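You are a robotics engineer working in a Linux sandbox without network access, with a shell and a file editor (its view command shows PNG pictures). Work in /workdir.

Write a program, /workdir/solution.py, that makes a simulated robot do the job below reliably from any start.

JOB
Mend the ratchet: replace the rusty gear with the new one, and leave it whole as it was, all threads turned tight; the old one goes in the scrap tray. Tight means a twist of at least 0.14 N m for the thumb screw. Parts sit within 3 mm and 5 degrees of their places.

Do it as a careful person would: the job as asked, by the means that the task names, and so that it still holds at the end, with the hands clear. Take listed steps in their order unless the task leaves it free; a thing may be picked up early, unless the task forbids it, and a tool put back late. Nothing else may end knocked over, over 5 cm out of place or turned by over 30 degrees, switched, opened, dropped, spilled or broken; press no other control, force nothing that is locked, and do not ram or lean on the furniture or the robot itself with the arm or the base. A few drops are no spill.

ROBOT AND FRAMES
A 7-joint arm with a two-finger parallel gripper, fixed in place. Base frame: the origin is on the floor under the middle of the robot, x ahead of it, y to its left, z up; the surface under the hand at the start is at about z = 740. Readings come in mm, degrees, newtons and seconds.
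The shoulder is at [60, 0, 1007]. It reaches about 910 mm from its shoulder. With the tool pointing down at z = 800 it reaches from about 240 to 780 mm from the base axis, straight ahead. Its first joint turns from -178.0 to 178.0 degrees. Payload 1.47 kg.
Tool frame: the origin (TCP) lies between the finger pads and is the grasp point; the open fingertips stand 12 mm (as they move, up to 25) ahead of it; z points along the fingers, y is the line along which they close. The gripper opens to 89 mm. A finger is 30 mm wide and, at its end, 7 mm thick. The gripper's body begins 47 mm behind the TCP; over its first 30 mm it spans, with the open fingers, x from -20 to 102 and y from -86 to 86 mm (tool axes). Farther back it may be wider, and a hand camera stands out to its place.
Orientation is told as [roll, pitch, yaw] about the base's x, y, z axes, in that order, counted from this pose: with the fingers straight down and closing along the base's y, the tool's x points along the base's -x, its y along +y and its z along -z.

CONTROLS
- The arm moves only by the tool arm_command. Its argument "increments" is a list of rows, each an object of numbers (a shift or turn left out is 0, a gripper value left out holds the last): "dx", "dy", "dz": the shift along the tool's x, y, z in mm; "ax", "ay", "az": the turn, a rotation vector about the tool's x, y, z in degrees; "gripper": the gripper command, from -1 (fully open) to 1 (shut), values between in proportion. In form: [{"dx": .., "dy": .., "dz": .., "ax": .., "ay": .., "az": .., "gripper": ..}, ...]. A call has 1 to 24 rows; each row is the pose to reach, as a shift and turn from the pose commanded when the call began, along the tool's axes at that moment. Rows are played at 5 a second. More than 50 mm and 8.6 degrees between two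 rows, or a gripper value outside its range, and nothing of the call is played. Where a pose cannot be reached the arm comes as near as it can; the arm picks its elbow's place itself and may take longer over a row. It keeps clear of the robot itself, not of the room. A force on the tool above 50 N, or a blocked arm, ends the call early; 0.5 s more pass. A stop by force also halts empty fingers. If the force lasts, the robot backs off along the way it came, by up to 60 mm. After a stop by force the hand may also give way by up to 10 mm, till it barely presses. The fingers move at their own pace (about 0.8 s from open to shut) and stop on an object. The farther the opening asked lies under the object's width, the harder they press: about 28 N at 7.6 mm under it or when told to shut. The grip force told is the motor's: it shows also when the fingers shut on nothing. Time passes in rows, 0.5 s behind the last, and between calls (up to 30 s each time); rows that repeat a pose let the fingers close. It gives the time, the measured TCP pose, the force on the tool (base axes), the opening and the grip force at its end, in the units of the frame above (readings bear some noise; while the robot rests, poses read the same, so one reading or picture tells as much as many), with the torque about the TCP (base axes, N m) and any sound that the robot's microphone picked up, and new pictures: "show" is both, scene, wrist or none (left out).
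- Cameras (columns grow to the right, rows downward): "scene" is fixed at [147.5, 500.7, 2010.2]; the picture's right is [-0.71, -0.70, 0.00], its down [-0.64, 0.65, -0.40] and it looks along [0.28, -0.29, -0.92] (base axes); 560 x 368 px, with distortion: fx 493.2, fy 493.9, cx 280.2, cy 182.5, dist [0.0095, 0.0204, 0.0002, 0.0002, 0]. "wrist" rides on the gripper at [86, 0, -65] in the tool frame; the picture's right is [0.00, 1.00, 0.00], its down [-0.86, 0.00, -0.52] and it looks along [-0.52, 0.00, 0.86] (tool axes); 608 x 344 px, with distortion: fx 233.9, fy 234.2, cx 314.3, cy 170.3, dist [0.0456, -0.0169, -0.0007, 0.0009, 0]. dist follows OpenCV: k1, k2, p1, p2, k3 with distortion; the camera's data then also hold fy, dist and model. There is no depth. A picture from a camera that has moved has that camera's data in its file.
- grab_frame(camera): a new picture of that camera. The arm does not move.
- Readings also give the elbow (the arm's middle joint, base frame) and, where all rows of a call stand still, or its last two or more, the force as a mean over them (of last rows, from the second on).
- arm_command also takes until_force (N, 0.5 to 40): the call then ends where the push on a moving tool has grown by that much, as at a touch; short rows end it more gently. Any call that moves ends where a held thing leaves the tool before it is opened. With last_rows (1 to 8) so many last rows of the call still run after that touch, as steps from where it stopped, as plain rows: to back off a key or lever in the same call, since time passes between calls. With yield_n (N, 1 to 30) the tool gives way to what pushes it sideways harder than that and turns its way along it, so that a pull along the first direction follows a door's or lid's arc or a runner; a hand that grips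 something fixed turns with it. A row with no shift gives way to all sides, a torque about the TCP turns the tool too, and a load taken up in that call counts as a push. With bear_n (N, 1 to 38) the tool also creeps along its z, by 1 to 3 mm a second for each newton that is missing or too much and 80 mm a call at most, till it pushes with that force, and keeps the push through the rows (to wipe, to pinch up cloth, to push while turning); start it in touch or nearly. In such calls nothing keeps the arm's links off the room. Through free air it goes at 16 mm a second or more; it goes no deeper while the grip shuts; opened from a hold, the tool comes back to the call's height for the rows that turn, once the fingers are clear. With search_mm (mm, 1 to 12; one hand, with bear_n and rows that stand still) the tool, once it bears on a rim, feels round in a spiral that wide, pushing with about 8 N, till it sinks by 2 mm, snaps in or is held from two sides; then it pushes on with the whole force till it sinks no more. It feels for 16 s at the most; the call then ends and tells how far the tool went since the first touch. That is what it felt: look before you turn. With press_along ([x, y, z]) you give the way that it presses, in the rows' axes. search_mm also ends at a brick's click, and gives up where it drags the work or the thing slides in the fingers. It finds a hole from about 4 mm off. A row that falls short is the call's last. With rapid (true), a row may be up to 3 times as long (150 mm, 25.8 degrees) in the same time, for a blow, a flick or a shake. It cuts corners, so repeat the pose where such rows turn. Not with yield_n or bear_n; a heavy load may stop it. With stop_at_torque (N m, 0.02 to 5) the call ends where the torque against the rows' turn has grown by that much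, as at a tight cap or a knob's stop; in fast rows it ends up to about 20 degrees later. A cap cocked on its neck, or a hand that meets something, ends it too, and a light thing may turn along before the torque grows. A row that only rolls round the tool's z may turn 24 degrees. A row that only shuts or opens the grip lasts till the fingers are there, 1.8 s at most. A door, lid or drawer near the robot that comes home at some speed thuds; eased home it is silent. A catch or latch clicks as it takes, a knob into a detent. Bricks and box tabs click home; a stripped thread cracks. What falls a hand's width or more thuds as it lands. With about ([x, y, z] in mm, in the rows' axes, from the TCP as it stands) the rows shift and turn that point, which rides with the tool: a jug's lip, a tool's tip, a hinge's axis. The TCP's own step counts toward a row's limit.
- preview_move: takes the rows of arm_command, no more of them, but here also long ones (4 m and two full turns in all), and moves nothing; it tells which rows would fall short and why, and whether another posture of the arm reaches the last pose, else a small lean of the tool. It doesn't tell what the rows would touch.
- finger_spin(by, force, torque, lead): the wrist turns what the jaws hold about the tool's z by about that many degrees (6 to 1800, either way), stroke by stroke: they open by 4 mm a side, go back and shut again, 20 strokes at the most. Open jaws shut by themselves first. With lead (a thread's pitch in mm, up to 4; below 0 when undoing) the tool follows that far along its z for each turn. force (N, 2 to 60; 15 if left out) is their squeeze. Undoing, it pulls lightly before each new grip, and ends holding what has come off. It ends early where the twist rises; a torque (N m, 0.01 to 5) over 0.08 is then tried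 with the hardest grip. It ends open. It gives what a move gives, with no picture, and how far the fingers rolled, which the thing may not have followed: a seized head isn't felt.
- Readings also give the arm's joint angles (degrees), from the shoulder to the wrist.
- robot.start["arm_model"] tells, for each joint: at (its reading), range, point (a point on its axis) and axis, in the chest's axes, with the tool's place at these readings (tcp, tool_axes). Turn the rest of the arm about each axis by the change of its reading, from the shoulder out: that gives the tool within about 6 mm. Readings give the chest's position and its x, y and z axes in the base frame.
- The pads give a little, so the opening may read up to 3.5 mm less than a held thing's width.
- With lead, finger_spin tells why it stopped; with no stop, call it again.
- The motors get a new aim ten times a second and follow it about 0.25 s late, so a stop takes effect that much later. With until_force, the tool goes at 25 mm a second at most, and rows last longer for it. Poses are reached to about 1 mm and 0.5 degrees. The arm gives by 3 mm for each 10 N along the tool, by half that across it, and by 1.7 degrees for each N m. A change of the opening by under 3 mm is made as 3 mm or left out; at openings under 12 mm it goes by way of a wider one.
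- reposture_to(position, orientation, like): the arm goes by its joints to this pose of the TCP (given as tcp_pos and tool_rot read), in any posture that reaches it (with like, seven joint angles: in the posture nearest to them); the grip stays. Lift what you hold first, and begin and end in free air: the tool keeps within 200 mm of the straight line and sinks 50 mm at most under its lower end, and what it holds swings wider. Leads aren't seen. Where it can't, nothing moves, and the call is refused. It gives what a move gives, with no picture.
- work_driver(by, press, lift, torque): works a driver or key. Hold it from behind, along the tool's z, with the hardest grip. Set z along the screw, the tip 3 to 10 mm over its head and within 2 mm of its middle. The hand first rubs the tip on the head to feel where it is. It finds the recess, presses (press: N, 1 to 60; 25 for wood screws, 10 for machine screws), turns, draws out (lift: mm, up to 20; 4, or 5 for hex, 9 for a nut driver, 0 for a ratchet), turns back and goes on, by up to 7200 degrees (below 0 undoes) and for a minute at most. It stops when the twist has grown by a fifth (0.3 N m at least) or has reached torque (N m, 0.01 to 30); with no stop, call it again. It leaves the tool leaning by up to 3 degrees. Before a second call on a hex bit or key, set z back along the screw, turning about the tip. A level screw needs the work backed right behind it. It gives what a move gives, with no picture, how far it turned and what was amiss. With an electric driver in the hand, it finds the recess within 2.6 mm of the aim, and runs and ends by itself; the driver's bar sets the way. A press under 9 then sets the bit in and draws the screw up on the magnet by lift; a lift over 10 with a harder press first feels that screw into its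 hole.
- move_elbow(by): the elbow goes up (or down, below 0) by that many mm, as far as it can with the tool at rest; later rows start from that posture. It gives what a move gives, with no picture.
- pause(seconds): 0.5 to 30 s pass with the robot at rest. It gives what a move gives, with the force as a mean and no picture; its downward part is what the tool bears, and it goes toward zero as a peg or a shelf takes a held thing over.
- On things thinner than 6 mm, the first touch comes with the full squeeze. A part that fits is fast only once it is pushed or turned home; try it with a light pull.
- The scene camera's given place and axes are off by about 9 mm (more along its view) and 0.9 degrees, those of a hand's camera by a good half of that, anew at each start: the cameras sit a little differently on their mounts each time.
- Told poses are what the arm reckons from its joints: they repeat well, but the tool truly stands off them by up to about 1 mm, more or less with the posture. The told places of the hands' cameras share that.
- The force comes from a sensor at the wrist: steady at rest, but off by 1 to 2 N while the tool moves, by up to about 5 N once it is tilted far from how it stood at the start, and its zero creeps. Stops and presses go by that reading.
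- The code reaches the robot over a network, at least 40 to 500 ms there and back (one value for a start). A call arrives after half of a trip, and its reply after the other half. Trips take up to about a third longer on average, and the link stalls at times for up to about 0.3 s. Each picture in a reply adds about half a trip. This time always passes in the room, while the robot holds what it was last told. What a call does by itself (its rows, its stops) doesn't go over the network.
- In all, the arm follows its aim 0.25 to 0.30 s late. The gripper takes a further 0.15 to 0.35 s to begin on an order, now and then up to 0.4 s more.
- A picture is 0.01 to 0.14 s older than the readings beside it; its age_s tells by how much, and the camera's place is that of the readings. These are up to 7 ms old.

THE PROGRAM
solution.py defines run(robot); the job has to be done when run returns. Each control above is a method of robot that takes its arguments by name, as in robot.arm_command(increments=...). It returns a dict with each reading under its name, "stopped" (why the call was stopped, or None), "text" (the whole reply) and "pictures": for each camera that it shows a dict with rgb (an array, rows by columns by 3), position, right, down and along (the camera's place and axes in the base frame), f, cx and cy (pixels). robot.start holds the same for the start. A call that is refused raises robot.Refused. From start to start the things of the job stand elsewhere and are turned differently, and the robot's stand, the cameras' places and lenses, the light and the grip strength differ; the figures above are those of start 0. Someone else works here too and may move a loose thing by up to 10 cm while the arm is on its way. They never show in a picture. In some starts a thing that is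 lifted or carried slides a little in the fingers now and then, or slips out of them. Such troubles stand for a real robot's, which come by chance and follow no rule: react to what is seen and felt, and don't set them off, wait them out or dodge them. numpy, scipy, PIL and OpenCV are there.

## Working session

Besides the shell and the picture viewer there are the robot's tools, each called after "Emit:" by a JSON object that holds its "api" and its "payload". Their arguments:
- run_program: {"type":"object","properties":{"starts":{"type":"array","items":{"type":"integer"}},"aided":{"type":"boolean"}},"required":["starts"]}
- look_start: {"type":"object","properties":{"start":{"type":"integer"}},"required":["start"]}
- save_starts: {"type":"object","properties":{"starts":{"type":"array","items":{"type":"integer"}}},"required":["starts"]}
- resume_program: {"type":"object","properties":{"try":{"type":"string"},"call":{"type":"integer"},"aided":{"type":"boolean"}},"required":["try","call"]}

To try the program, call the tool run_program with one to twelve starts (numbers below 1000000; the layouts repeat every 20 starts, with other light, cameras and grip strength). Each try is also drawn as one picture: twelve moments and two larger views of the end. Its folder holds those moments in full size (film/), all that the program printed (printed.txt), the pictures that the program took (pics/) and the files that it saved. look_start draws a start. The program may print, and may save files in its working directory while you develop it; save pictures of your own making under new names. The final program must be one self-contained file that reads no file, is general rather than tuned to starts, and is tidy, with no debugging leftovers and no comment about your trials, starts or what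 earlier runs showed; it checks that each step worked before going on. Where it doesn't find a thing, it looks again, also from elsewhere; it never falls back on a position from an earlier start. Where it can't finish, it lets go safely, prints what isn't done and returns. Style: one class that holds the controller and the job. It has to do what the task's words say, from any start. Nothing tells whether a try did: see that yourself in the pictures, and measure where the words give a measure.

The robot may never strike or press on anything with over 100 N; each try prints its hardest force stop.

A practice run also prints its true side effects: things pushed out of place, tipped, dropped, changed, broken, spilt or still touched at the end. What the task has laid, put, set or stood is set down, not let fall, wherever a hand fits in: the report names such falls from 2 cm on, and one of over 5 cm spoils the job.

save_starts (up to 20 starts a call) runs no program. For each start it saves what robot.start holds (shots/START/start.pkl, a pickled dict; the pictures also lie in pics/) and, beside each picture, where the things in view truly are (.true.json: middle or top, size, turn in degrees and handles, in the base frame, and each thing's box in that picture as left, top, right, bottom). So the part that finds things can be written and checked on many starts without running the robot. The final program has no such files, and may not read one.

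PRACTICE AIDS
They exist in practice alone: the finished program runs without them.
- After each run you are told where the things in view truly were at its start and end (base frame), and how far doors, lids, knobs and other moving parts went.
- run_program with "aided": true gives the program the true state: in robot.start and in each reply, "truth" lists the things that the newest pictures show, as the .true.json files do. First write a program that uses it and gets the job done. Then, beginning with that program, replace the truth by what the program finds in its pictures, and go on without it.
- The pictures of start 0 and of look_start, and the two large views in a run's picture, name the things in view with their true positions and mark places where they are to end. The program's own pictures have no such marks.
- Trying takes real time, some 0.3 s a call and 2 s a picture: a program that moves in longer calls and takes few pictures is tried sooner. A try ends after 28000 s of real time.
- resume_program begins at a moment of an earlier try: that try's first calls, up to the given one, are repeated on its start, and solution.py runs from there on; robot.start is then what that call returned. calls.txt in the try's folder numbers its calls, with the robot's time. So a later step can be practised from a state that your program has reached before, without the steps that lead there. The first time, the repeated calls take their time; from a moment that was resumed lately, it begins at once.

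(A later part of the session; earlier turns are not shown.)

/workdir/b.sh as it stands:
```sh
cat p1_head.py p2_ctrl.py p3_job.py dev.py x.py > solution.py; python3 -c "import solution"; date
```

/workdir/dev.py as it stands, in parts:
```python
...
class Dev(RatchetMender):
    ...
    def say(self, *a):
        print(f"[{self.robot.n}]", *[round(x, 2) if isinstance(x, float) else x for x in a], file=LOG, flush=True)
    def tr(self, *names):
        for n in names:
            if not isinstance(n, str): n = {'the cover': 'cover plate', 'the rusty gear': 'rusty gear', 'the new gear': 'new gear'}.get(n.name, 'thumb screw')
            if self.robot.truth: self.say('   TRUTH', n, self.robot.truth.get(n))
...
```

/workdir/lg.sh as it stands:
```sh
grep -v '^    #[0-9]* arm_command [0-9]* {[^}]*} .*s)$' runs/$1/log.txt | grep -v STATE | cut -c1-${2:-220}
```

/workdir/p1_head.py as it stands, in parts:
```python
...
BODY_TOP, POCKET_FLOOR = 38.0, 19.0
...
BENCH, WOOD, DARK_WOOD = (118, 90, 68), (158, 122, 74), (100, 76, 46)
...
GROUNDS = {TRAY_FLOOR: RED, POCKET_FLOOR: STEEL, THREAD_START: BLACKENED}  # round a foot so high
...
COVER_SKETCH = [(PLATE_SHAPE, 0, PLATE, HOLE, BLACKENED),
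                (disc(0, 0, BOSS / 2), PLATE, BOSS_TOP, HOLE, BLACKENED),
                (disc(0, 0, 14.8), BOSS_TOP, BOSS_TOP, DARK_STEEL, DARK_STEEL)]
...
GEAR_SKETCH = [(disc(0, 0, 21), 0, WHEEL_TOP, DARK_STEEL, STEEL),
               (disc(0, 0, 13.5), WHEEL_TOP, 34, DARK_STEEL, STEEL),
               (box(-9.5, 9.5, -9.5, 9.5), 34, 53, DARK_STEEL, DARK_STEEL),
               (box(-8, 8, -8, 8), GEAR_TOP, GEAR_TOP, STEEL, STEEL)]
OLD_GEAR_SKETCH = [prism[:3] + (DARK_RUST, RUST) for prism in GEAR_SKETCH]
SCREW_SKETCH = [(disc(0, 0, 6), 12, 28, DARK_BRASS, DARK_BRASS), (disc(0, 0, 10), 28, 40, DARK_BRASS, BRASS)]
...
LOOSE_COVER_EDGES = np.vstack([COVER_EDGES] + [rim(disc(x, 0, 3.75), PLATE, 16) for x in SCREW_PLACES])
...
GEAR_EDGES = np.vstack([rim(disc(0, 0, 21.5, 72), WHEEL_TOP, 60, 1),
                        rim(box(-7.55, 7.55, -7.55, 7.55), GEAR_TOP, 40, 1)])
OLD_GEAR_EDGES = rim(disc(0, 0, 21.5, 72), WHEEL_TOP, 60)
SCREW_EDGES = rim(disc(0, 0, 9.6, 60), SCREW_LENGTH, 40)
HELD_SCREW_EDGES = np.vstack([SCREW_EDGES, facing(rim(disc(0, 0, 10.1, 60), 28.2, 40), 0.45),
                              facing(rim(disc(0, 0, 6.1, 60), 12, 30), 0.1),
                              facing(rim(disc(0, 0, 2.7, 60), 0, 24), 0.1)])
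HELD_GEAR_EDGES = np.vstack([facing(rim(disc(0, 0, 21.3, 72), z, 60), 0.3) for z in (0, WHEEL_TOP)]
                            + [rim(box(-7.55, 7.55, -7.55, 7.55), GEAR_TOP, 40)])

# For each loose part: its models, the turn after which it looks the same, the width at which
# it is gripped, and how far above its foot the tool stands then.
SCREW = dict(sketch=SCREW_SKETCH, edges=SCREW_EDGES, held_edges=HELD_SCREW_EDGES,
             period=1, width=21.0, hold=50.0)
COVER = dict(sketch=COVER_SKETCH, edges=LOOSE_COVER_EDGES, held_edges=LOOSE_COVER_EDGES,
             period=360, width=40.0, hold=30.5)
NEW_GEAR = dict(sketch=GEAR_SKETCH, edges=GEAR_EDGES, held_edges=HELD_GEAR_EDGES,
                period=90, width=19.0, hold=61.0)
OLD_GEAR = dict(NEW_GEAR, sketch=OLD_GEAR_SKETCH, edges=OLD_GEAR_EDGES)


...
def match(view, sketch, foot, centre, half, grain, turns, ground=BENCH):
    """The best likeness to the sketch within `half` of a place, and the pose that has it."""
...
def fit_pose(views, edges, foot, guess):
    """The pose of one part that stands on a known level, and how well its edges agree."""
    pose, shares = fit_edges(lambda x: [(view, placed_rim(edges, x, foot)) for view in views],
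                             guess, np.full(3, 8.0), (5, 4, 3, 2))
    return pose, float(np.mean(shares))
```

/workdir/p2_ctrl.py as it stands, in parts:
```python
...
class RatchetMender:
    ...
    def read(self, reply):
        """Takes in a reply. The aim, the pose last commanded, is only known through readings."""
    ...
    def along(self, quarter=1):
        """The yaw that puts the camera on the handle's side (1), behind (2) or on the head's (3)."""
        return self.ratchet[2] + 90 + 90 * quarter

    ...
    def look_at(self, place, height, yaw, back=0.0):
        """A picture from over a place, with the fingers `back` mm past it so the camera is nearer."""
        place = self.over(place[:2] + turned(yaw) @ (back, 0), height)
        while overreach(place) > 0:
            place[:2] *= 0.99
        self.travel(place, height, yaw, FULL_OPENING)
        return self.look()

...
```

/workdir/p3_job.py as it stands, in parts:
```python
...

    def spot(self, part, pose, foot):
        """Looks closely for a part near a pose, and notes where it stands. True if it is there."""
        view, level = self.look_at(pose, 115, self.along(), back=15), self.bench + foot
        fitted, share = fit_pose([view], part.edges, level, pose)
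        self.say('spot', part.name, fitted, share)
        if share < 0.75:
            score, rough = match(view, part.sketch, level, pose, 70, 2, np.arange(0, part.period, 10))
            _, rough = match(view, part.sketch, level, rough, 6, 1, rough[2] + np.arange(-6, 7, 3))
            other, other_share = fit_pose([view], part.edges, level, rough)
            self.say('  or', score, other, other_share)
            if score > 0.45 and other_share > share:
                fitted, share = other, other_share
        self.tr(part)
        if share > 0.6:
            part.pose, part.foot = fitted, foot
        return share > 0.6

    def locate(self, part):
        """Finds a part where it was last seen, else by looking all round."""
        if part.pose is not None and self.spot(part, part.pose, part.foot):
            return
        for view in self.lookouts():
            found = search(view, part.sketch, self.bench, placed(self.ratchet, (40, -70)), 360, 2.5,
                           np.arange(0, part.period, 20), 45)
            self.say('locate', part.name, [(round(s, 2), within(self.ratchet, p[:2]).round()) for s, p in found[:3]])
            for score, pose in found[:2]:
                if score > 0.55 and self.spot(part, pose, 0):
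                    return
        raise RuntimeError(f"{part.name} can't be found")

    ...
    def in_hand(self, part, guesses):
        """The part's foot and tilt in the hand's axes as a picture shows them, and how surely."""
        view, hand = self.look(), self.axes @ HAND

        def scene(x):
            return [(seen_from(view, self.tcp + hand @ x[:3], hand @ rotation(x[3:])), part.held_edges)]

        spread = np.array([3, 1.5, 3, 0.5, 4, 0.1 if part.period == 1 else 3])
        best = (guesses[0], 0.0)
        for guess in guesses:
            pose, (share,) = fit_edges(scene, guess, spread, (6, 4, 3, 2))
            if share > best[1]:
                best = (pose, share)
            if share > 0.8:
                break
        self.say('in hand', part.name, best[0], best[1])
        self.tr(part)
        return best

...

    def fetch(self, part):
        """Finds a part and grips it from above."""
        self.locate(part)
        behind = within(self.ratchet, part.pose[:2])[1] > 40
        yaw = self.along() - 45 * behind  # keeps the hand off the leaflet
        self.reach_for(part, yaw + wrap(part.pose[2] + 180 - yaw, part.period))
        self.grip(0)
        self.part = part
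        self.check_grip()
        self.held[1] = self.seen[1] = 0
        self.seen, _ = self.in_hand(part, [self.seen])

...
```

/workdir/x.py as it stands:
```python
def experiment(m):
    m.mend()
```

View /workdir/v/m.png

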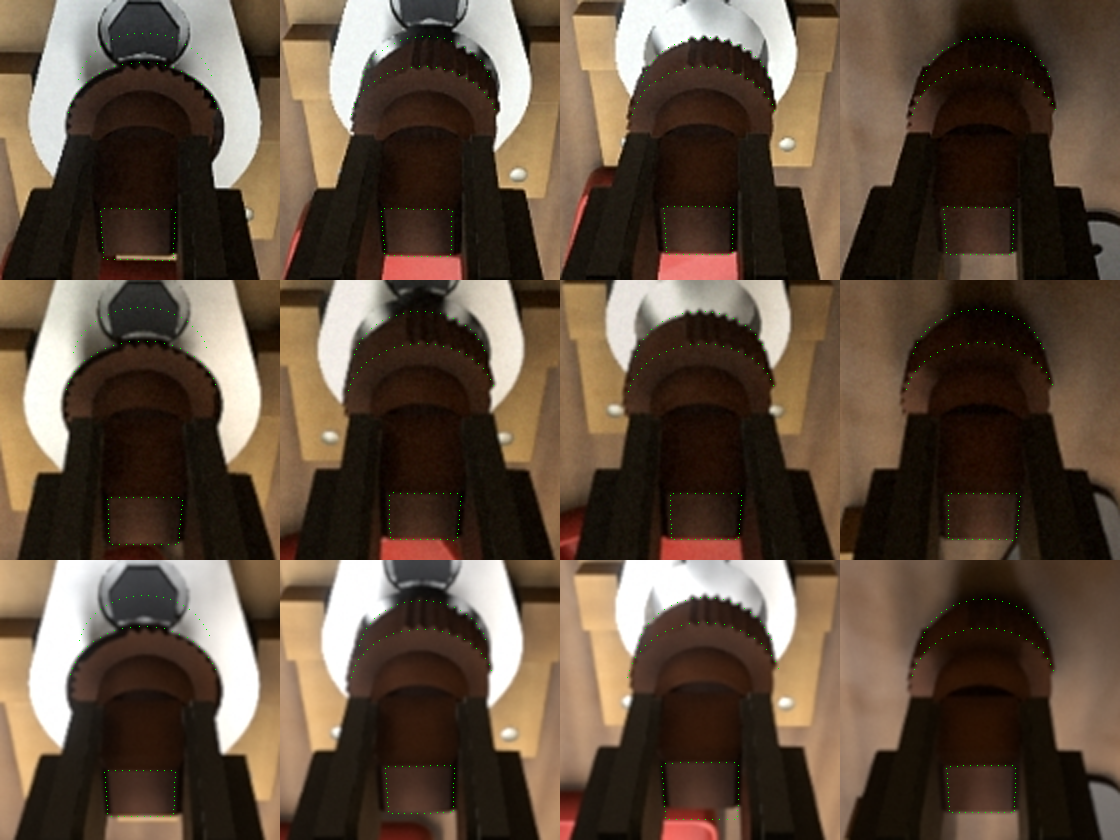

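```bash
cd /workdir && python3 - <<'E'
s=open('p1_head.py').read()
s=s.replace("""# For each loose part: its models, the turn after which it looks the same, the width at which
# it is gripped, and how far above its foot the tool stands then.
SCREW = dict(sketch=SCREW_SKETCH, edges=SCREW_EDGES, held_edges=HELD_SCREW_EDGES,
             period=1, width=21.0, hold=50.0)
COVER = dict(sketch=COVER_SKETCH, edges=LOOSE_COVER_EDGES, held_edges=LOOSE_COVER_EDGES,
             period=360, width=40.0, hold=30.5)
NEW_GEAR = dict(sketch=GEAR_SKETCH, edges=GEAR_EDGES, held_edges=HELD_GEAR_EDGES,
                period=90, width=19.0, hold=61.0)
OLD_GEAR = dict(NEW_GEAR, sketch=OLD_GEAR_SKETCH, edges=OLD_GEAR_EDGES)
""","""# For each loose part: its models, the share of its edges that has to show, the turn after which
# it looks the same, the width at which it is gripped, and the tool's height over its foot then.
SCREW = dict(sketch=SCREW_SKETCH, edges=SCREW_EDGES, held_edges=HELD_SCREW_EDGES,
             share=0.6, period=1, width=21.0, hold=50.0)
COVER = dict(sketch=COVER_SKETCH, edges=LOOSE_COVER_EDGES, held_edges=LOOSE_COVER_EDGES,
             share=0.6, period=360, width=40.0, hold=30.5)
NEW_GEAR = dict(sketch=GEAR_SKETCH, edges=GEAR_EDGES, held_edges=HELD_GEAR_EDGES,
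                share=0.6, period=90, width=19.0, hold=61.0)
OLD_GEAR = dict(NEW_GEAR, sketch=OLD_GEAR_SKETCH, edges=OLD_GEAR_EDGES, held_edges=None, share=0.3)
""")
open('p1_head.py','w').write(s)
s=open('p3_job.py').read()
a=s.index("    def spot("); b=s.index("    def locate(")
s=s[:a]+'''    def spot(self, part, pose, foot):
        """Looks closely for a part near a pose, and notes where it stands. True if it is there."""
        view, level = self.look_at(pose, 115, self.along(), back=15), self.bench + foot
        fitted, share = fit_pose([view], part.edges, level, pose)
        self.say('spot', part.name, fitted, share)
        if share < 0.68:
            ground = GROUNDS.get(foot, BENCH)
            score, pose = match(view, part.sketch, level, pose, 70, 2, np.arange(0, part.period, 10), ground)
            _, pose = match(view, part.sketch, level, pose, 6, 1, pose[2] + np.arange(-6, 7, 3), ground)
            fitted, share = fit_pose([view], part.edges, level, pose)
            self.say('  or', score, fitted, share)
            self.tr(part)
            if score < 0.45 or share < part.share:
                return False
        part.pose, part.foot = fitted, foot
        self.tr(part)
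        return True

'''+s[b:]
s=s.replace('''as a picture shows them, and how surely."""
''','''as a picture shows them, and how surely."""
        if part.held_edges is None:
            return guesses[0], 1.0
''')
s=s.replace('''    def fetch(self, part):
        """Finds a part and grips it from above."""
        self.locate(part)
        behind''','''    def fetch(self, part):
        """Finds a part and grips it from above."""
        if (part, part.foot) != (self.old_gear, POCKET_FLOOR):
            self.locate(part)
        behind''')
s=s.replace("if (part, part.foot) != (self.old_gear, POCKET_FLOOR):","if part is not self.old_gear or part.foot != POCKET_FLOOR:")
open('p3_job.py','w').write(s)
E
sh b.sh
```

```text
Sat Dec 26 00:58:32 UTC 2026
```

Emit:
{"api": "run_program", "payload": {"starts": [33,45,44,28], "aided": true}}

```text
start 33: the program ran to its end; ended at 1279 s after 302 calls; force stops 0; side effects: none; picture: runs/015_start33/film.png
truly, at the start (base frame, mm): new gear middle [485.0, 332.0, 767.0], turned -117.0 degrees; cover plate middle [630.0, 83.0, 785.0], turned -90.0 degrees; thumb screw middle [630.0, 132.0, 791.0], turned -90.0 degrees; thumb screw middle [630.0, 38.0, 791.0], turned -90.0 degrees; rusty gear middle [630.0, 90.0, 786.0], turned -90.0 degrees; scrap tray top [658.0, 250.0, 744.0], turned 72.0 degrees; ratchet body middle [630.0, -83.0, 765.0], turned -90.0 degrees
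truly, at the end (base frame, mm): new gear middle [630.0, 90.0, 786.0], turned -90.0 degrees; cover plate middle [630.0, 82.0, 785.0], turned -90.0 degrees; thumb screw middle [629.0, 132.0, 791.0], turned -6.0 degrees; thumb screw middle [630.0, 38.0, 791.0], turned 120.0 degrees; rusty gear middle [657.0, 248.0, 771.0], turned -90.0 degrees; scrap tray top [658.0, 250.0, 744.0], turned 72.0 degrees; ratchet body middle [630.0, -84.0, 765.0], turned -90.0 degrees; ratchet leaflet middle [869.0, 0.0, 873.0], turned -86.0 degrees; scrap tray middle [658.0, 250.0, 752.0], turned 72.0 degrees
Trouble: the fingers met something on the way to the cover.
The ratchet is mended.

start 45: the program ran to its end; ended at 1198 s after 282 calls; force stops 0; side effects: none; picture: runs/015_start45/film.png
truly, at the start (base frame, mm): new gear middle [616.0, 75.0, 767.0], turned 131.0 degrees; cover plate middle [730.0, -67.0, 785.0], turned -90.0 degrees; thumb screw middle [730.0, -18.0, 791.0], turned -90.0 degrees; thumb screw middle [730.0, -112.0, 791.0], turned -90.0 degrees; rusty gear middle [730.0, -60.0, 786.0], turned -90.0 degrees; scrap tray top [780.0, 140.0, 744.0], turned -90.0 degrees
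truly, at the end (base frame, mm): new gear middle [730.0, -60.0, 786.0], turned 90.0 degrees; cover plate middle [730.0, -67.0, 785.0], turned -90.0 degrees; thumb screw middle [730.0, -18.0, 791.0], turned -45.0 degrees; thumb screw middle [730.0, -112.0, 791.0], turned 157.0 degrees; rusty gear middle [760.0, 136.0, 771.0], turned -90.0 degrees; scrap tray top [780.0, 140.0, 744.0], turned -90.0 degrees; ratchet body middle [730.0, -233.0, 765.0], turned -90.0 degrees; ratchet leaflet middle [952.0, -210.0, 873.0], turned -87.0 degrees; scrap tray middle [780.0, 140.0, 752.0], turned -90.0 degrees
The ratchet is mended.

start 44: the program ran to its end; ended at 1076 s after 268 calls; force stops 0; side effects: none; picture: runs/015_start44/film.png
truly, at the start (base frame, mm): new gear middle [718.0, 36.0, 767.0], turned -22.0 degrees; cover plate middle [630.0, 83.0, 785.0], turned -90.0 degrees; thumb screw middle [630.0, 132.0, 791.0], turned -90.0 degrees; thumb screw middle [630.0, 38.0, 791.0], turned -90.0 degrees; rusty gear middle [630.0, 90.0, 786.0], turned -90.0 degrees; scrap tray top [680.0, 290.0, 744.0], turned -90.0 degrees; ratchet body middle [630.0, -83.0, 765.0], turned -90.0 degrees
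truly, at the end (base frame, mm): new gear middle [630.0, 90.0, 786.0], turned 0.0 degrees; cover plate middle [630.0, 83.0, 785.0], turned -90.0 degrees; thumb screw middle [629.0, 132.0, 791.0], turned -5.0 degrees; thumb screw middle [630.0, 38.0, 791.0], turned -12.0 degrees; rusty gear middle [680.0, 285.0, 771.0], turned -90.0 degrees; scrap tray top [680.0, 290.0, 744.0], turned -90.0 degrees; ratchet body middle [630.0, -84.0, 765.0], turned -90.0 degrees; ratchet leaflet middle [869.0, -31.0, 873.0], turned -90.0 degrees; scrap tray middle [680.0, 290.0, 752.0], turned -90.0 degrees
The ratchet is mended.

start 28: the program ran to its end; ended at 1077 s after 305 calls; force stops 0; side effects: none; picture: runs/015_start28/film.png
truly, at the start (base frame, mm): new gear middle [617.0, 196.0, 767.0], turned -112.0 degrees; cover plate middle [680.0, 33.0, 785.0], turned -90.0 degrees; thumb screw middle [680.0, 82.0, 791.0], turned -90.0 degrees; thumb screw middle [680.0, -12.0, 791.0], turned -90.0 degrees; rusty gear middle [680.0, 40.0, 786.0], turned -90.0 degrees; scrap tray top [730.0, 240.0, 744.0], turned -90.0 degrees
truly, at the end (base frame, mm): new gear middle [680.0, 40.0, 786.0], turned -90.0 degrees; cover plate middle [680.0, 33.0, 785.0], turned -90.0 degrees; thumb screw middle [680.0, 82.0, 791.0], turned -19.0 degrees; thumb screw middle [680.0, -12.0, 791.0], turned -24.0 degrees; rusty gear middle [728.0, 234.0, 771.0], turned 0.0 degrees; scrap tray top [730.0, 240.0, 744.0], turned -90.0 degrees; ratchet body middle [680.0, -133.0, 765.0], turned -90.0 degrees; ratchet leaflet middle [910.0, 76.0, 873.0], turned -87.0 degrees; scrap tray middle [730.0, 240.0, 752.0], turned -90.0 degrees
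Trouble: the arm can't reach a pose that the job needs.
The ratchet is mended.
```

```bash
cd /workdir && sh lg.sh 015_start33 230 | grep -v TRUTH | sed -e 's/F\[[^]]*\] //' | tail -n +22 | cut -c1-200
```

```text
    #63 arm_command 11 {'until_force': 4} t458.3 [516.6, -134.2, 796.2] [-0.3, -0.3, -171.0] T0.01 w20.9/28.2 j-4.0,-27.1 (3s) stopped in row 10: TOUCH
[63] lowered [ 516.16 -134.26    7.18] 8.0
[68] spot the inner thumb screw [ 516.18 -134.04    9.14] 1.0
[68] DONE take_out
[72] in hand the outer thumb screw [ -0.4   -0.04 -49.92  -0.17  -0.41   0.  ] 0.79
    #74 finger_spin 0 {'force': 15, 'by': -1800, 'lead': -1.0} t539.6 [629.2, 132.4, 827.6] [0.0, -0.6, 19.8] T0.0 w31.5/0.0 j41.3,-168.0 (132s) fingers rolled: -1010.0 strokes: 6
    #76 finger_spin 0 {'force': 15, 'by': -1800, 'lead': -1.0} t614.8 [629.3, 132.2, 826.0] [0.2, 0.0, 20.6] T0.0 w31.2/0.0 j39.3,-170.0 (129s) fingers rolled: -900.0 strokes: 6
    #81 finger_spin 0 {'force': 15, 'by': -1800, 'lead': -1.0} t649.7 [629.7, 132.9, 830.4] [0.2, -0.3, 20.5] T-0.01 w20.9/27.7 j39.2,-170.3 (43s) fingers rolled: -360.0 strokes: 3 stopped: it has com
[82] in hand the outer thumb screw [ -0.49   0.47 -48.9   -0.01  -0.46  -0.  ] 0.93
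[86] in hand the outer thumb screw [ -0.67   0.48 -49.13   0.05  -0.56  -0.  ] 0.82
[88] in hand the outer thumb screw [ -0.62   0.55 -49.09   0.06  -0.57  -0.  ] 0.82
    #93 arm_command 11 {'until_force': 4} t663.8 [514.4, -74.4, 796.4] [0.3, 0.0, 20.6] T0.0 w20.9/27.8 j76.2,-169.9 (3s) stopped in row 10: TOUCH
[93] lowered [514.68 -74.39   7.72] 8.0
[99] spot the outer thumb screw [514.14 -74.26 200.5 ] 1.0
[99] DONE take_out
[102] clutter 8.459316
[102] clutter 6.4311757
[102] clutter 10.049875
[104] spot the cover [629.55  90.56 269.95] 0.86
[108] in hand the cover [  0.28   0.62 -30.03   0.01  -0.23   0.03] 0.69
[110] in hand the cover [  0.62   0.55 -30.13   0.08   0.27   0.12] 0.64
[114] in hand the cover [  1.06   0.58 -29.85   0.08  -1.01   0.05] 0.87
[116] in hand the cover [  0.96   0.57 -30.03   0.12  -0.77   0.09] 0.9
    #117 arm_command 18 {'until_force': 4} t700.6 [420.1, -98.8, 771.2] [-0.2, 0.2, 90.0] T0.01 w39.9/27.8 j44.1,84.1 (5s) stopped in row 17: TOUCH
[117] lowered [420.21 -99.2    0.8 ] 0
[119] DONE take_cover_off
[122] tray 0.73 [656.18 248.31  70.  ]
[130] tray 0.38 [657.98 244.17  80.  ]
    #131 arm_command 20 {'until_force': 4} t726.3 [657.1, 247.7, 804.9] [0.3, -0.1, 89.9] T0.0 w18.6/27.8 j44.0,132.4 (6s) stopped in row 20: TOUCH
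[131] lowered [656.78 248.07   3.9 ] 7.0
[136] tray 0.57 [656.18 248.31  70.  ]
[138] spot the rusty gear [657.37 248.18 269.84] 0.52
[138]   or 0.6 [657.05 245.01  63.68] 0.48
[138] DONE scrap_old_gear
[140] body [629.5   90.22 269.94] 0.94
[143] locate the new gear [(0.7, array([-243., -142.])), (0.67, array([-239., -145.])), (0.62, array([-243., -148.]))]
[145] spot the new gear [484.57 332.65 -25.82] 0.87
[149] in hand the new gear [ -0.4    0.59 -61.63  -0.01  -0.28  -0.85] 0.9
[151] in hand the new gear [ -0.35   0.26 -61.62  -0.07  -0.14  -0.45] 0.95
[155] in hand the new gear [ -0.59   0.51 -61.38  -0.08   0.4   -0.3 ] 0.88
[157] in hand the new gear [ -0.78   0.45 -61.68  -0.1    0.29   0.18] 0.82
    #159 arm_command 14 {'until_force': 4} t762.8 [630.0, 89.9, 820.5] [0.1, -0.2, 90.2] T0.01 w18.6/27.9 j33.1,113.5 (7s) stopped in row 13: TOUCH
[159] lowered [629.89  89.92  19.2 ] 19.0
[163] spot the new gear [629.77  90.26 269.79] 0.8
[163] DONE fit_new_gear
[165] body [629.56  90.13 269.96] 0.97
[167] spot the cover [420.04 -99.99 270.18] 0.91
    #170 arm_command 3 {'until_force': 6} t775.8 [420.6, -99.5, 776.5] [0.2, -0.1, 90.0] T0.0 w56.6/1.0 j25.9,78.2 (3s) stopped in row 3: TOUCH
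[170] TROUBLE fit_cover the fingers met something on the way to the cover
[174] body [629.63  90.11 269.99] 0.96
[176] spot the cover [ 419.21 -100.84  266.05] 0.16
[176]   or 0.68 [368.71 -89.67 268.19] 0.9
[183] in hand the cover [ -0.19   0.12 -30.57  -0.28   0.02   0.06] 0.87
[185] in hand the cover [ -0.1    0.49 -30.49  -0.25  -0.15  -0.06] 0.86
[189] in hand the cover [  0.17   0.52 -30.16  -0.13  -0.51   0.07] 0.85
[191] in hand the cover [  0.17   0.52 -30.18  -0.1   -0.49   0.06] 0.85
    #199 arm_command 5 {'until_force': 4} t814.5 [630.1, 90.6, 808.8] [-0.3, 0.3, 90.1] T0.01 w39.9/27.7 j32.6,114.8 (4s) stopped in row 5: TOUCH
[199] lowered [630.26  90.03  38.  ] 38.0
[204] spot the cover [630.32  90.39 270.01] 0.79
[204] cover off by [0.7  0.28 0.67 0.28]
[204] DONE fit_cover
[206] spot the inner thumb screw [ 516.09 -134.03    9.23] 0.97
[210] in hand the inner thumb screw [ -0.95   0.74 -50.53   0.13  -0.15  -0.07] 0.82
[212] in hand the inner thumb screw [ -1.49   0.45 -50.75   0.06   0.32  -0.07] 0.61
[216] in hand the inner thumb screw [ -0.96   0.53 -50.02   0.     0.49  -0.07] 0.93
[218] in hand the inner thumb screw [ -0.84   0.53 -50.29   0.07  -0.02  -0.07] 0.95
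    #221 arm_command 8 {'until_force': 4} t840.0 [629.9, 38.5, 827.1] [0.1, -0.1, 90.3] T0.01 w20.9/27.5 j33.5,108.0 (3s) stopped in row 6: TOUCH
[221] lowered [629.81  38.48  37.2 ] 37.0
    #222 finger_spin 0 {'force': 15, 'by': 720, 'lead': 1.0, 'torque': 0.2} t888.6 [629.9, 37.8, 824.7] [-0.4, 0.1, 90.2] T0.01 w31.2/0.1 j-2.7,92.6 (62s) fingers rolled: 720.0 strokes: 5
[223] DONE start_screw
[225] spot the outer thumb screw [514.34 -74.18 200.54] 1.0
[229] in hand the outer thumb screw [ -1.17   0.52 -50.59   0.24   0.46   0.14] 0.86
[231] in hand the outer thumb screw [ -1.63   0.36 -50.76   0.08   0.8    0.14] 0.58
[235] in hand the outer thumb screw [ -0.6    0.39 -50.25   0.06   0.02   0.14] 0.95
[237] in hand the outer thumb screw [ -0.5    0.61 -50.26   0.17  -0.03   0.14] 0.84
    #242 arm_command 8 {'until_force': 4} t911.5 [629.6, 132.6, 827.0] [0.4, -0.3, 89.7] T0.0 w20.9/27.9 j-0.6,102.7 (3s) stopped in row 7: TOUCH
[242] lowered [629.25 132.78  36.8 ] 37.0
    #243 finger_spin 0 {'force': 15, 'by': 720, 'lead': 1.0, 'torque': 0.2} t960.4 [629.1, 132.2, 824.9] [-0.2, -0.9, 89.8] T0.0 w31.2/0.0 j-9.3,98.3 (63s) fingers rolled: 720.0 strokes: 5
[244] DONE start_screw
[251] in hand the outer thumb screw [ -0.08   0.12 -50.44  -0.06  -0.44  -0.1 ] 0.84
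    #256 finger_spin 0 {'force': 15, 'by': 1800, 'lead': 1.0, 'torque': 0.2} t1034.1 [629.5, 132.3, 819.8] [0.3, -0.2, 10.0] T0.0 w31.2/0.0 j-27.7,170.3 (118s) fingers rolled: 980.0 strokes: 6
    #261 finger_spin 0 {'force': 15, 'by': 1800, 'lead': 1.0, 'torque': 0.2} t1083.4 [629.5, 132.6, 821.6] [-0.3, 0.2, 110.8] T0.0 w31.2/0.0 j-9.9,78.1 (96s) fingers rolled: 489.0 strokes: 5 stopped: 
    #266 finger_spin 0 {'force': 15, 'by': 360, 'lead': 1.0, 'torque': 0.2} t1100.6 [629.6, 133.1, 823.7] [-0.1, -0.1, 92.2] T0.01 w31.5/0.1 j-13.2,95.1 (17s) fingers rolled: 17.0 strokes: 2 stopped: 
[273] in hand the outer thumb screw [ -0.86   0.89 -50.26   0.16  -0.02  -0.2 ] 0.74
[273] seated [-0.29  0.18 -0.16 -0.04 -0.32  0.  ]
[274] DONE tighten
[281] in hand the inner thumb screw [ -1.07   0.18 -50.2    0.05  -0.17  -0.  ] 0.89
    #286 finger_spin 0 {'force': 15, 'by': 1800, 'lead': 1.0, 'torque': 0.2} t1182.9 [629.4, 38.3, 820.4] [0.5, -0.7, -0.3] T0.0 w31.2/0.0 j-31.6,169.4 (84s) fingers rolled: 990.0 strokes: 7
    #290 finger_spin 0 {'force': 15, 'by': 1800, 'lead': 1.0, 'torque': 0.2} t1240.2 [629.9, 37.7, 821.2] [0.0, -0.1, 111.2] T0.01 w31.2/0.0 j-11.5,67.6 (108s) fingers rolled: 475.0 strokes: 6 stopped
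    #295 finger_spin 0 {'force': 15, 'by': 360, 'lead': 1.0, 'torque': 0.2} t1269.3 [629.2, 38.4, 823.2] [0.3, 0.1, 170.6] T0.01 w31.5/0.0 j-1.1,13.2 (44s) fingers rolled: 113.0 strokes: 4 stopped: th
[300] in hand the inner thumb screw [ -0.96   0.46 -50.39   0.08   0.58   0.1 ] 0.86
[300] seated [-1.25  0.25 -0.29 -0.02  0.58  0.  ]
[301] DONE tighten
```

View /workdir/runs/015_start33/film.png

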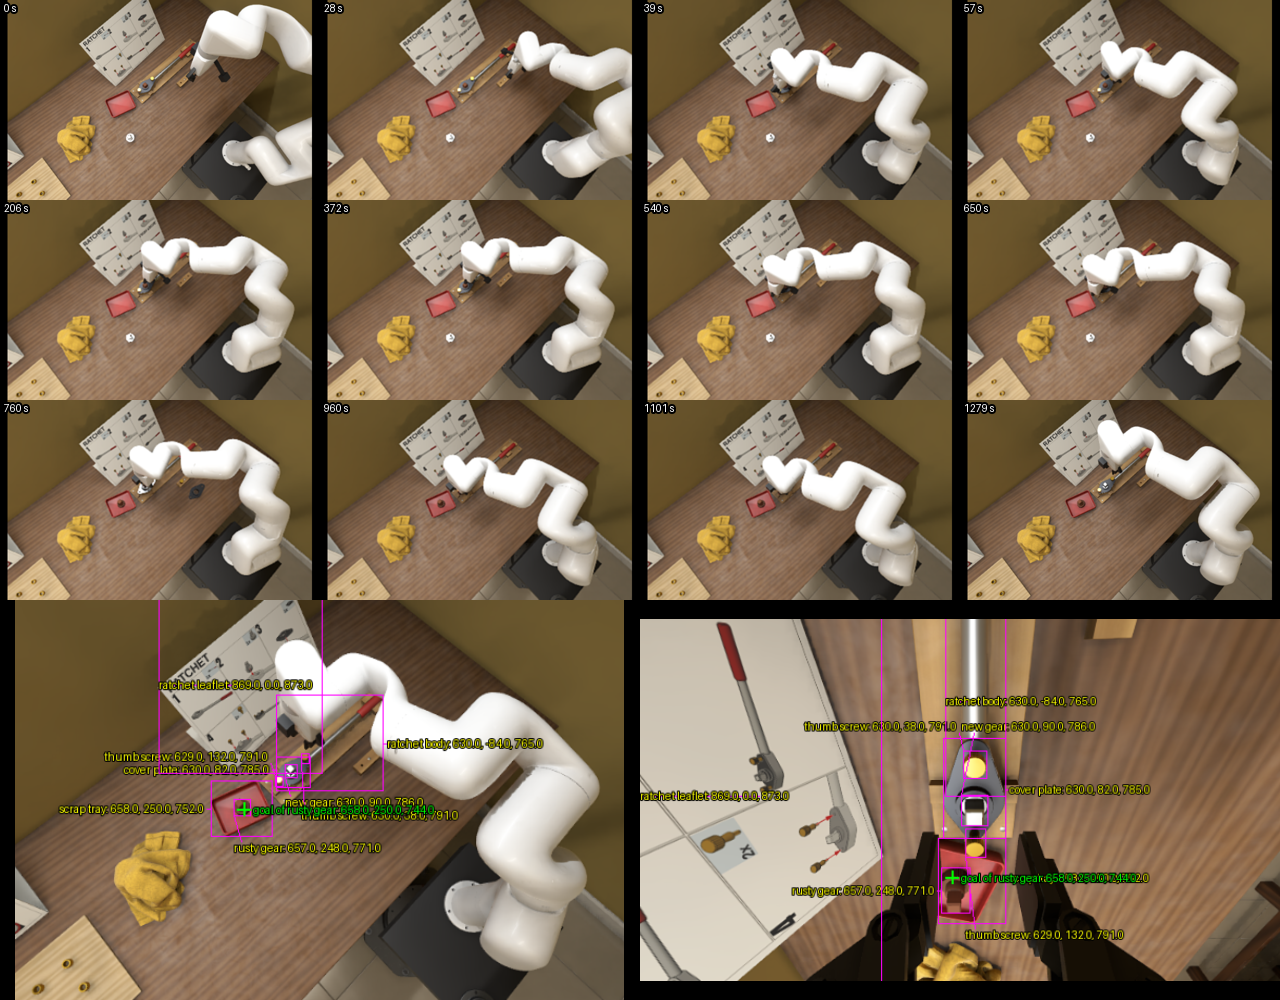

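```bash
cd /workdir && for s in 33 45 44 28; do echo == $s; grep -E "finger_spin|TROUBLE|SLID|searched|cover off|seated|tray " runs/015_start$s/log.txt | grep -v -E "STATE|TRUTH" | sed -e 's/F\[[^]]*\] //' -e "s/finger_spin 0 {'force': 15, //" -e 's/the twist at the wrist rose to the torque asked for/TWIST/' -e "s/'lead': -*1.0//" -e "s/, 'torque': 0.2//" -e 's/it has come off its thread and is still held/OFF/' -e 's/fingers rolled/r/' -e 's/ T-*0.0[0-9]*//' | cut -c1-190; done
```

```text
== 33
    #40 'by': -1800, } t131.8 [629.6, 38.4, 824.8] [-0.4, -0.3, 10.2] w31.5/0.1 j35.1,-170.4 (101s) r: -1000.0 strokes: 6
    #42 'by': -1800, } t205.9 [630.7, 38.5, 825.3] [0.0, -0.8, 10.0] w31.2/0.0 j34.9,-170.7 (90s) r: -900.0 strokes: 6
    #47 'by': -1800, } t295.9 [629.2, 39.2, 825.3] [-0.1, 0.0, 114.5] w31.2/0.1 j-11.0,64.8 (137s) r: -625.0 strokes: 9 stopped: it turns too hard, or the strokes slip, at about 0.26 N m
    #49 'by': -1800, } t372.3 [629.2, 38.3, 825.6] [-0.3, -0.4, 13.1] w31.2/0.2 j35.5,-173.3 (128s) r: -981.0 strokes: 7
    #54 'by': -1800, } t447.4 [629.6, 38.8, 830.1] [0.4, 0.1, -171.0] w20.9/27.8 j2.1,-3.8 (89s) r: -476.0 strokes: 7 stopped: OFF
    #74 'by': -1800, } t539.6 [629.2, 132.4, 827.6] [0.0, -0.6, 19.8] w31.5/0.0 j41.3,-168.0 (132s) r: -1010.0 strokes: 6
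    #76 'by': -1800, } t614.8 [629.3, 132.2, 826.0] [0.2, 0.0, 20.6] w31.2/0.0 j39.3,-170.0 (129s) r: -900.0 strokes: 6
    #81 'by': -1800, } t649.7 [629.7, 132.9, 830.4] [0.2, -0.3, 20.5] w20.9/27.7 j39.2,-170.3 (43s) r: -360.0 strokes: 3 stopped: OFF
[122] tray 0.73 [656.18 248.31  70.  ]
[130] tray 0.38 [657.98 244.17  80.  ]
[136] tray 0.57 [656.18 248.31  70.  ]
[170] TROUBLE fit_cover the fingers met something on the way to the cover
[204] cover off by [0.7  0.28 0.67 0.28]
    #222 'by': 720, } t888.6 [629.9, 37.8, 824.7] [-0.4, 0.1, 90.2] w31.2/0.1 j-2.7,92.6 (62s) r: 720.0 strokes: 5
    #243 'by': 720, } t960.4 [629.1, 132.2, 824.9] [-0.2, -0.9, 89.8] w31.2/0.0 j-9.3,98.3 (63s) r: 720.0 strokes: 5
    #256 'by': 1800, } t1034.1 [629.5, 132.3, 819.8] [0.3, -0.2, 10.0] w31.2/0.0 j-27.7,170.3 (118s) r: 980.0 strokes: 6
    #261 'by': 1800, } t1083.4 [629.5, 132.6, 821.6] [-0.3, 0.2, 110.8] w31.2/0.0 j-9.9,78.1 (96s) r: 489.0 strokes: 5 stopped: TWIST
    #266 'by': 360, } t1100.6 [629.6, 133.1, 823.7] [-0.1, -0.1, 92.2] w31.5/0.1 j-13.2,95.1 (17s) r: 17.0 strokes: 2 stopped: TWIST
[273] seated [-0.29  0.18 -0.16 -0.04 -0.32  0.  ]
    #286 'by': 1800, } t1182.9 [629.4, 38.3, 820.4] [0.5, -0.7, -0.3] w31.2/0.0 j-31.6,169.4 (84s) r: 990.0 strokes: 7
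    #290 'by': 1800, } t1240.2 [629.9, 37.7, 821.2] [0.0, -0.1, 111.2] w31.2/0.0 j-11.5,67.6 (108s) r: 475.0 strokes: 6 stopped: TWIST
    #295 'by': 360, } t1269.3 [629.2, 38.4, 823.2] [0.3, 0.1, 170.6] w31.5/0.0 j-1.1,13.2 (44s) r: 113.0 strokes: 4 stopped: TWIST
[300] seated [-1.25  0.25 -0.29 -0.02  0.58  0.  ]
== 45
    #34 'by': -1800, } t134.6 [729.5, -111.3, 825.4] [-0.1, -0.5, -20.1] w31.5/0.1 j27.9,-157.9 (99s) r: -970.0 strokes: 6
    #36 'by': -1800, } t210.5 [730.1, -111.6, 825.4] [-0.3, -0.2, -19.5] w31.3/0.0 j25.9,-159.3 (92s) r: -900.0 strokes: 6
    #41 'by': -1800, } t275.9 [730.1, -111.3, 824.6] [0.3, 0.0, 152.3] w31.3/0.1 j-7.0,15.6 (98s) r: -385.0 strokes: 6 stopped: it turns too hard, or the strokes slip, at about 0.27 N m
    #43 'by': -1800, } t319.1 [730.1, -112.6, 829.0] [0.2, -0.4, -17.6] w20.8/27.6 j26.8,-161.3 (82s) r: -431.0 strokes: 6 stopped: OFF
    #66 'by': -1800, } t423.7 [729.1, -18.0, 825.3] [0.9, -0.2, -10.6] w31.5/0.1 j31.0,-158.7 (98s) r: -980.0 strokes: 6
    #71 'by': -1800, } t503.8 [730.2, -17.7, 824.5] [-0.3, -0.7, -10.4] w31.3/0.0 j28.5,-158.9 (101s) r: -900.0 strokes: 6
    #76 'by': -1800, } t540.9 [730.1, -18.2, 828.0] [-0.3, -0.1, -10.6] w20.4/27.7 j28.3,-159.0 (65s) r: -360.0 strokes: 3 stopped: OFF
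[81] SLID [ 1.34  0.24  2.1  -0.14  0.26 -0.  ]
[83] SLID [-1.25 -0.16 -2.41 -0.11 -0.97  0.  ]
[114] tray 0.81 [775.11 138.94  90.  ]
[125] tray 0.47 [788.73 132.72  80.  ]
[131] tray 0.63 [779.11 138.94  90.  ]
[191] cover off by [1.08 0.58 0.48 0.58]
    #210 'by': 720, } t807.4 [730.2, -112.2, 825.2] [-0.4, 0.0, 89.8] w31.3/0.1 j-12.2,75.7 (103s) r: 720.0 strokes: 6
[223] SLID [ 0.31  0.   -2.   -0.16  0.29 -0.  ]
    #228 'by': 720, } t881.5 [730.1, -17.5, 827.1] [0.2, 0.7, 89.8] w31.5/0.2 j-14.3,83.4 (77s) r: 720.0 strokes: 5
    #238 'by': 1800, } t955.7 [730.3, -17.6, 821.4] [0.0, -0.5, 10.2] w31.3/0.0 j-28.3,156.2 (82s) r: 980.0 strokes: 6
    #243 'by': 1800, } t1007.3 [730.0, -17.2, 820.6] [0.2, -0.7, 103.5] w31.3/0.0 j-11.7,69.6 (82s) r: 495.0 strokes: 5 stopped: TWIST
    #248 'by': 360, } t1024.9 [729.7, -17.3, 821.9] [0.2, 0.1, 99.1] w31.3/0.0 j-12.9,74.2 (26s) r: 1.0 strokes: 2 stopped: TWIST
[255] seated [-1.32 -0.45 -0.25 -0.09  0.11  0.  ]
    #266 'by': 1800, } t1113.7 [729.9, -111.6, 820.9] [0.6, -0.5, -0.5] w31.3/0.1 j-29.2,158.7 (122s) r: 990.0 strokes: 7
    #271 'by': 1800, } t1171.9 [730.1, -112.2, 821.5] [0.0, 0.2, 124.9] w31.3/0.0 j-8.3,42.3 (72s) r: 463.0 strokes: 6 stopped: TWIST
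    #276 'by': 360, } t1189.2 [729.8, -111.8, 821.8] [-0.2, 0.1, 121.2] w31.3/0.1 j-8.9,45.6 (26s) r: 1.0 strokes: 2 stopped: TWIST
[280] seated [-1.09 -0.57  0.   -0.1   0.51  0.  ]
== 44
    #37 'by': -1800, } t134.0 [630.3, 38.4, 826.1] [0.1, -0.6, 9.8] w31.4/0.0 j35.1,-170.6 (98s) r: -1000.0 strokes: 6
    #39 'by': -1800, } t209.2 [629.4, 38.4, 825.4] [-0.2, -0.6, 9.8] w31.4/0.1 j34.8,-170.4 (89s) r: -900.0 strokes: 6
    #41 'by': -1800, } t241.3 [630.7, 37.7, 828.8] [-0.2, -0.1, 9.7] w20.7/21.9 j34.9,-170.5 (38s) r: -360.0 strokes: 3 stopped: OFF
    #63 'by': -1800, } t341.8 [630.1, 132.5, 826.4] [-0.7, -0.4, 19.7] w31.4/0.1 j50.0,-162.9 (144s) r: -1010.0 strokes: 6
    #68 'by': -1800, } t419.1 [630.0, 132.4, 825.5] [-0.5, -0.1, 19.3] w31.4/0.1 j40.8,-167.2 (89s) r: -900.0 strokes: 6
    #70 'by': -1800, } t451.2 [629.8, 132.0, 827.8] [0.0, 0.0, 19.1] w20.7/22.4 j40.0,-168.2 (39s) r: -360.0 strokes: 3 stopped: OFF
[75] SLID [ 1.48  0.15  0.34 -0.13 -1.89  0.  ]
[77] SLID [ 0.87  0.11  3.3   0.04  3.99 -0.  ]
[81] SLID [-1.55  0.   -0.91  0.03  2.15 -0.  ]
[81] searched [513.07 -74.36  10.06]
[110] tray 0.82 [679.88 284.94  90.  ]
[121] tray 0.45 [681.38 279.44  90.  ]
[127] tray 0.64 [679.88 284.94  90.  ]
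[184] cover off by [0.09 0.63 0.74 0.63]
[199] SLID [ 1.44  0.24  0.79 -0.06 -0.64 -0.  ]
    #204 'by': 720, } t707.4 [629.5, 38.3, 824.7] [-0.5, -0.9, 89.2] w31.4/0.1 j1.7,94.3 (85s) r: 720.0 strokes: 5
    #228 'by': 720, } t786.3 [629.9, 132.3, 825.9] [0.7, 0.2, 89.7] w31.4/0.0 j-8.5,99.8 (96s) r: 720.0 strokes: 5
    #235 'by': 1800, } t854.4 [629.5, 132.3, 820.9] [-0.3, 0.8, 9.5] w31.4/0.0 j-27.8,171.5 (97s) r: 980.0 strokes: 6
    #240 'by': 1800, } t904.2 [629.3, 132.4, 821.5] [-0.4, 0.2, 114.2] w31.4/0.0 j-9.2,75.0 (64s) r: 490.0 strokes: 5 stopped: TWIST
    #245 'by': 360, } t922.0 [629.5, 131.6, 823.4] [-0.2, 0.1, 92.6] w31.4/0.1 j-13.2,94.8 (17s) r: 17.0 strokes: 2 stopped: TWIST
[251] seated [-2.   -0.07 -0.37  0.03  0.61 -0.  ]
    #258 'by': 1800, } t998.6 [629.9, 38.2, 821.5] [0.4, 0.3, -0.5] w31.1/0.0 j-31.7,169.9 (109s) r: 990.0 strokes: 7
    #260 'by': 1800, } t1052.7 [629.5, 38.0, 821.0] [0.1, 0.5, 177.5] w31.4/0.1 j0.3,6.7 (123s) r: 465.0 strokes: 6 stopped: TWIST
    #262 'by': 360, } t1066.8 [629.4, 37.9, 823.1] [-0.1, 0.1, 150.1] w31.4/0.0 j-4.5,31.8 (18s) r: 21.0 strokes: 2 stopped: TWIST
[266] seated [-1.1   0.01 -0.2  -0.06  0.51  0.  ]
== 28
    #37 'by': -1800, } t125.8 [680.7, -11.5, 825.4] [-0.5, -0.5, -0.2] w31.6/0.0 j33.6,-165.1 (99s) r: -990.0 strokes: 6
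    #42 'by': -1800, } t202.5 [680.5, -11.7, 826.3] [-0.2, 0.5, -0.3] w31.3/0.1 j32.5,-166.1 (90s) r: -900.0 strokes: 6
    #47 'by': -1800, } t237.2 [680.0, -11.5, 828.6] [-0.4, 0.1, -0.4] w20.8/28.4 j32.4,-166.0 (44s) r: -360.0 strokes: 3 stopped: OFF
    #68 'by': -1800, } t333.0 [679.6, 82.6, 825.7] [-0.7, -0.1, 9.7] w31.6/0.0 j41.4,-162.9 (142s) r: -1000.0 strokes: 6
    #71 'by': -1800, } t408.4 [680.3, 82.4, 825.8] [0.0, -0.8, 9.6] w31.3/0.2 j36.2,-165.6 (88s) r: -900.0 strokes: 6
    #76 'by': -1800, } t442.8 [679.9, 82.1, 829.0] [-0.1, -0.3, 9.5] w20.8/27.9 j35.5,-166.1 (39s) r: -360.0 strokes: 3 stopped: OFF
[117] tray 0.82 [729.75 238.7   90.  ]
[125] tray 0.5 [731.25 229.2   90.  ]
[129] TROUBLE scrap_old_gear the arm can't reach a pose that the job needs
[132] tray 0.65 [729.75 234.7   90.  ]
[147] tray 0.48 [731.25 229.2   90.  ]
[153] tray 0.65 [729.75 234.7   90.  ]
[210] cover off by [0.73 0.42 0.67 0.42]
    #229 'by': 720, } t705.6 [680.2, -11.4, 825.2] [0.9, 0.3, 89.3] w31.3/0.1 j-11.2,85.1 (81s) r: 720.0 strokes: 6
[242] SLID [ 1.53  0.1   0.7   0.1  -1.11 -0.  ]
    #249 'by': 720, } t775.7 [679.8, 82.2, 825.8] [-0.8, -1.7, 89.9] w31.3/0.0 j-12.6,90.4 (102s) r: 720.0 strokes: 5
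    #262 'by': 1800, } t849.7 [679.5, 82.4, 820.9] [0.1, 0.3, 9.6] w31.3/0.0 j-29.5,164.6 (98s) r: 980.0 strokes: 6
    #267 'by': 1800, } t898.9 [679.8, 82.4, 821.3] [0.2, 0.6, 120.2] w31.3/0.1 j-9.6,63.8 (67s) r: 464.0 strokes: 5 stopped: TWIST
    #272 'by': 360, } t915.9 [679.9, 81.9, 823.3] [0.0, -0.1, 101.4] w31.6/0.2 j-12.8,80.3 (18s) r: 17.0 strokes: 2 stopped: TWIST
[279] seated [-1.09 -0.42 -0.12 -0.03 -0.33  0.  ]
    #292 'by': 1800, } t999.7 [680.3, -11.5, 820.8] [0.1, 0.1, -0.9] w31.3/0.0 j-32.6,164.9 (112s) r: 990.0 strokes: 7
    #296 'by': 1800, } t1055.9 [679.8, -11.6, 820.7] [0.2, 0.3, 113.3] w31.3/0.0 j-11.9,60.7 (112s) r: 464.0 strokes: 6 stopped: TWIST
    #299 'by': 360, } t1069.9 [679.8, -11.8, 823.1] [0.0, -0.2, 98.5] w31.6/0.1 j-14.4,73.7 (18s) r: 1.0 strokes: 2 stopped: TWIST
[303] seated [-1.08 -0.37  0.14 -0.01  0.22  0.  ]
```

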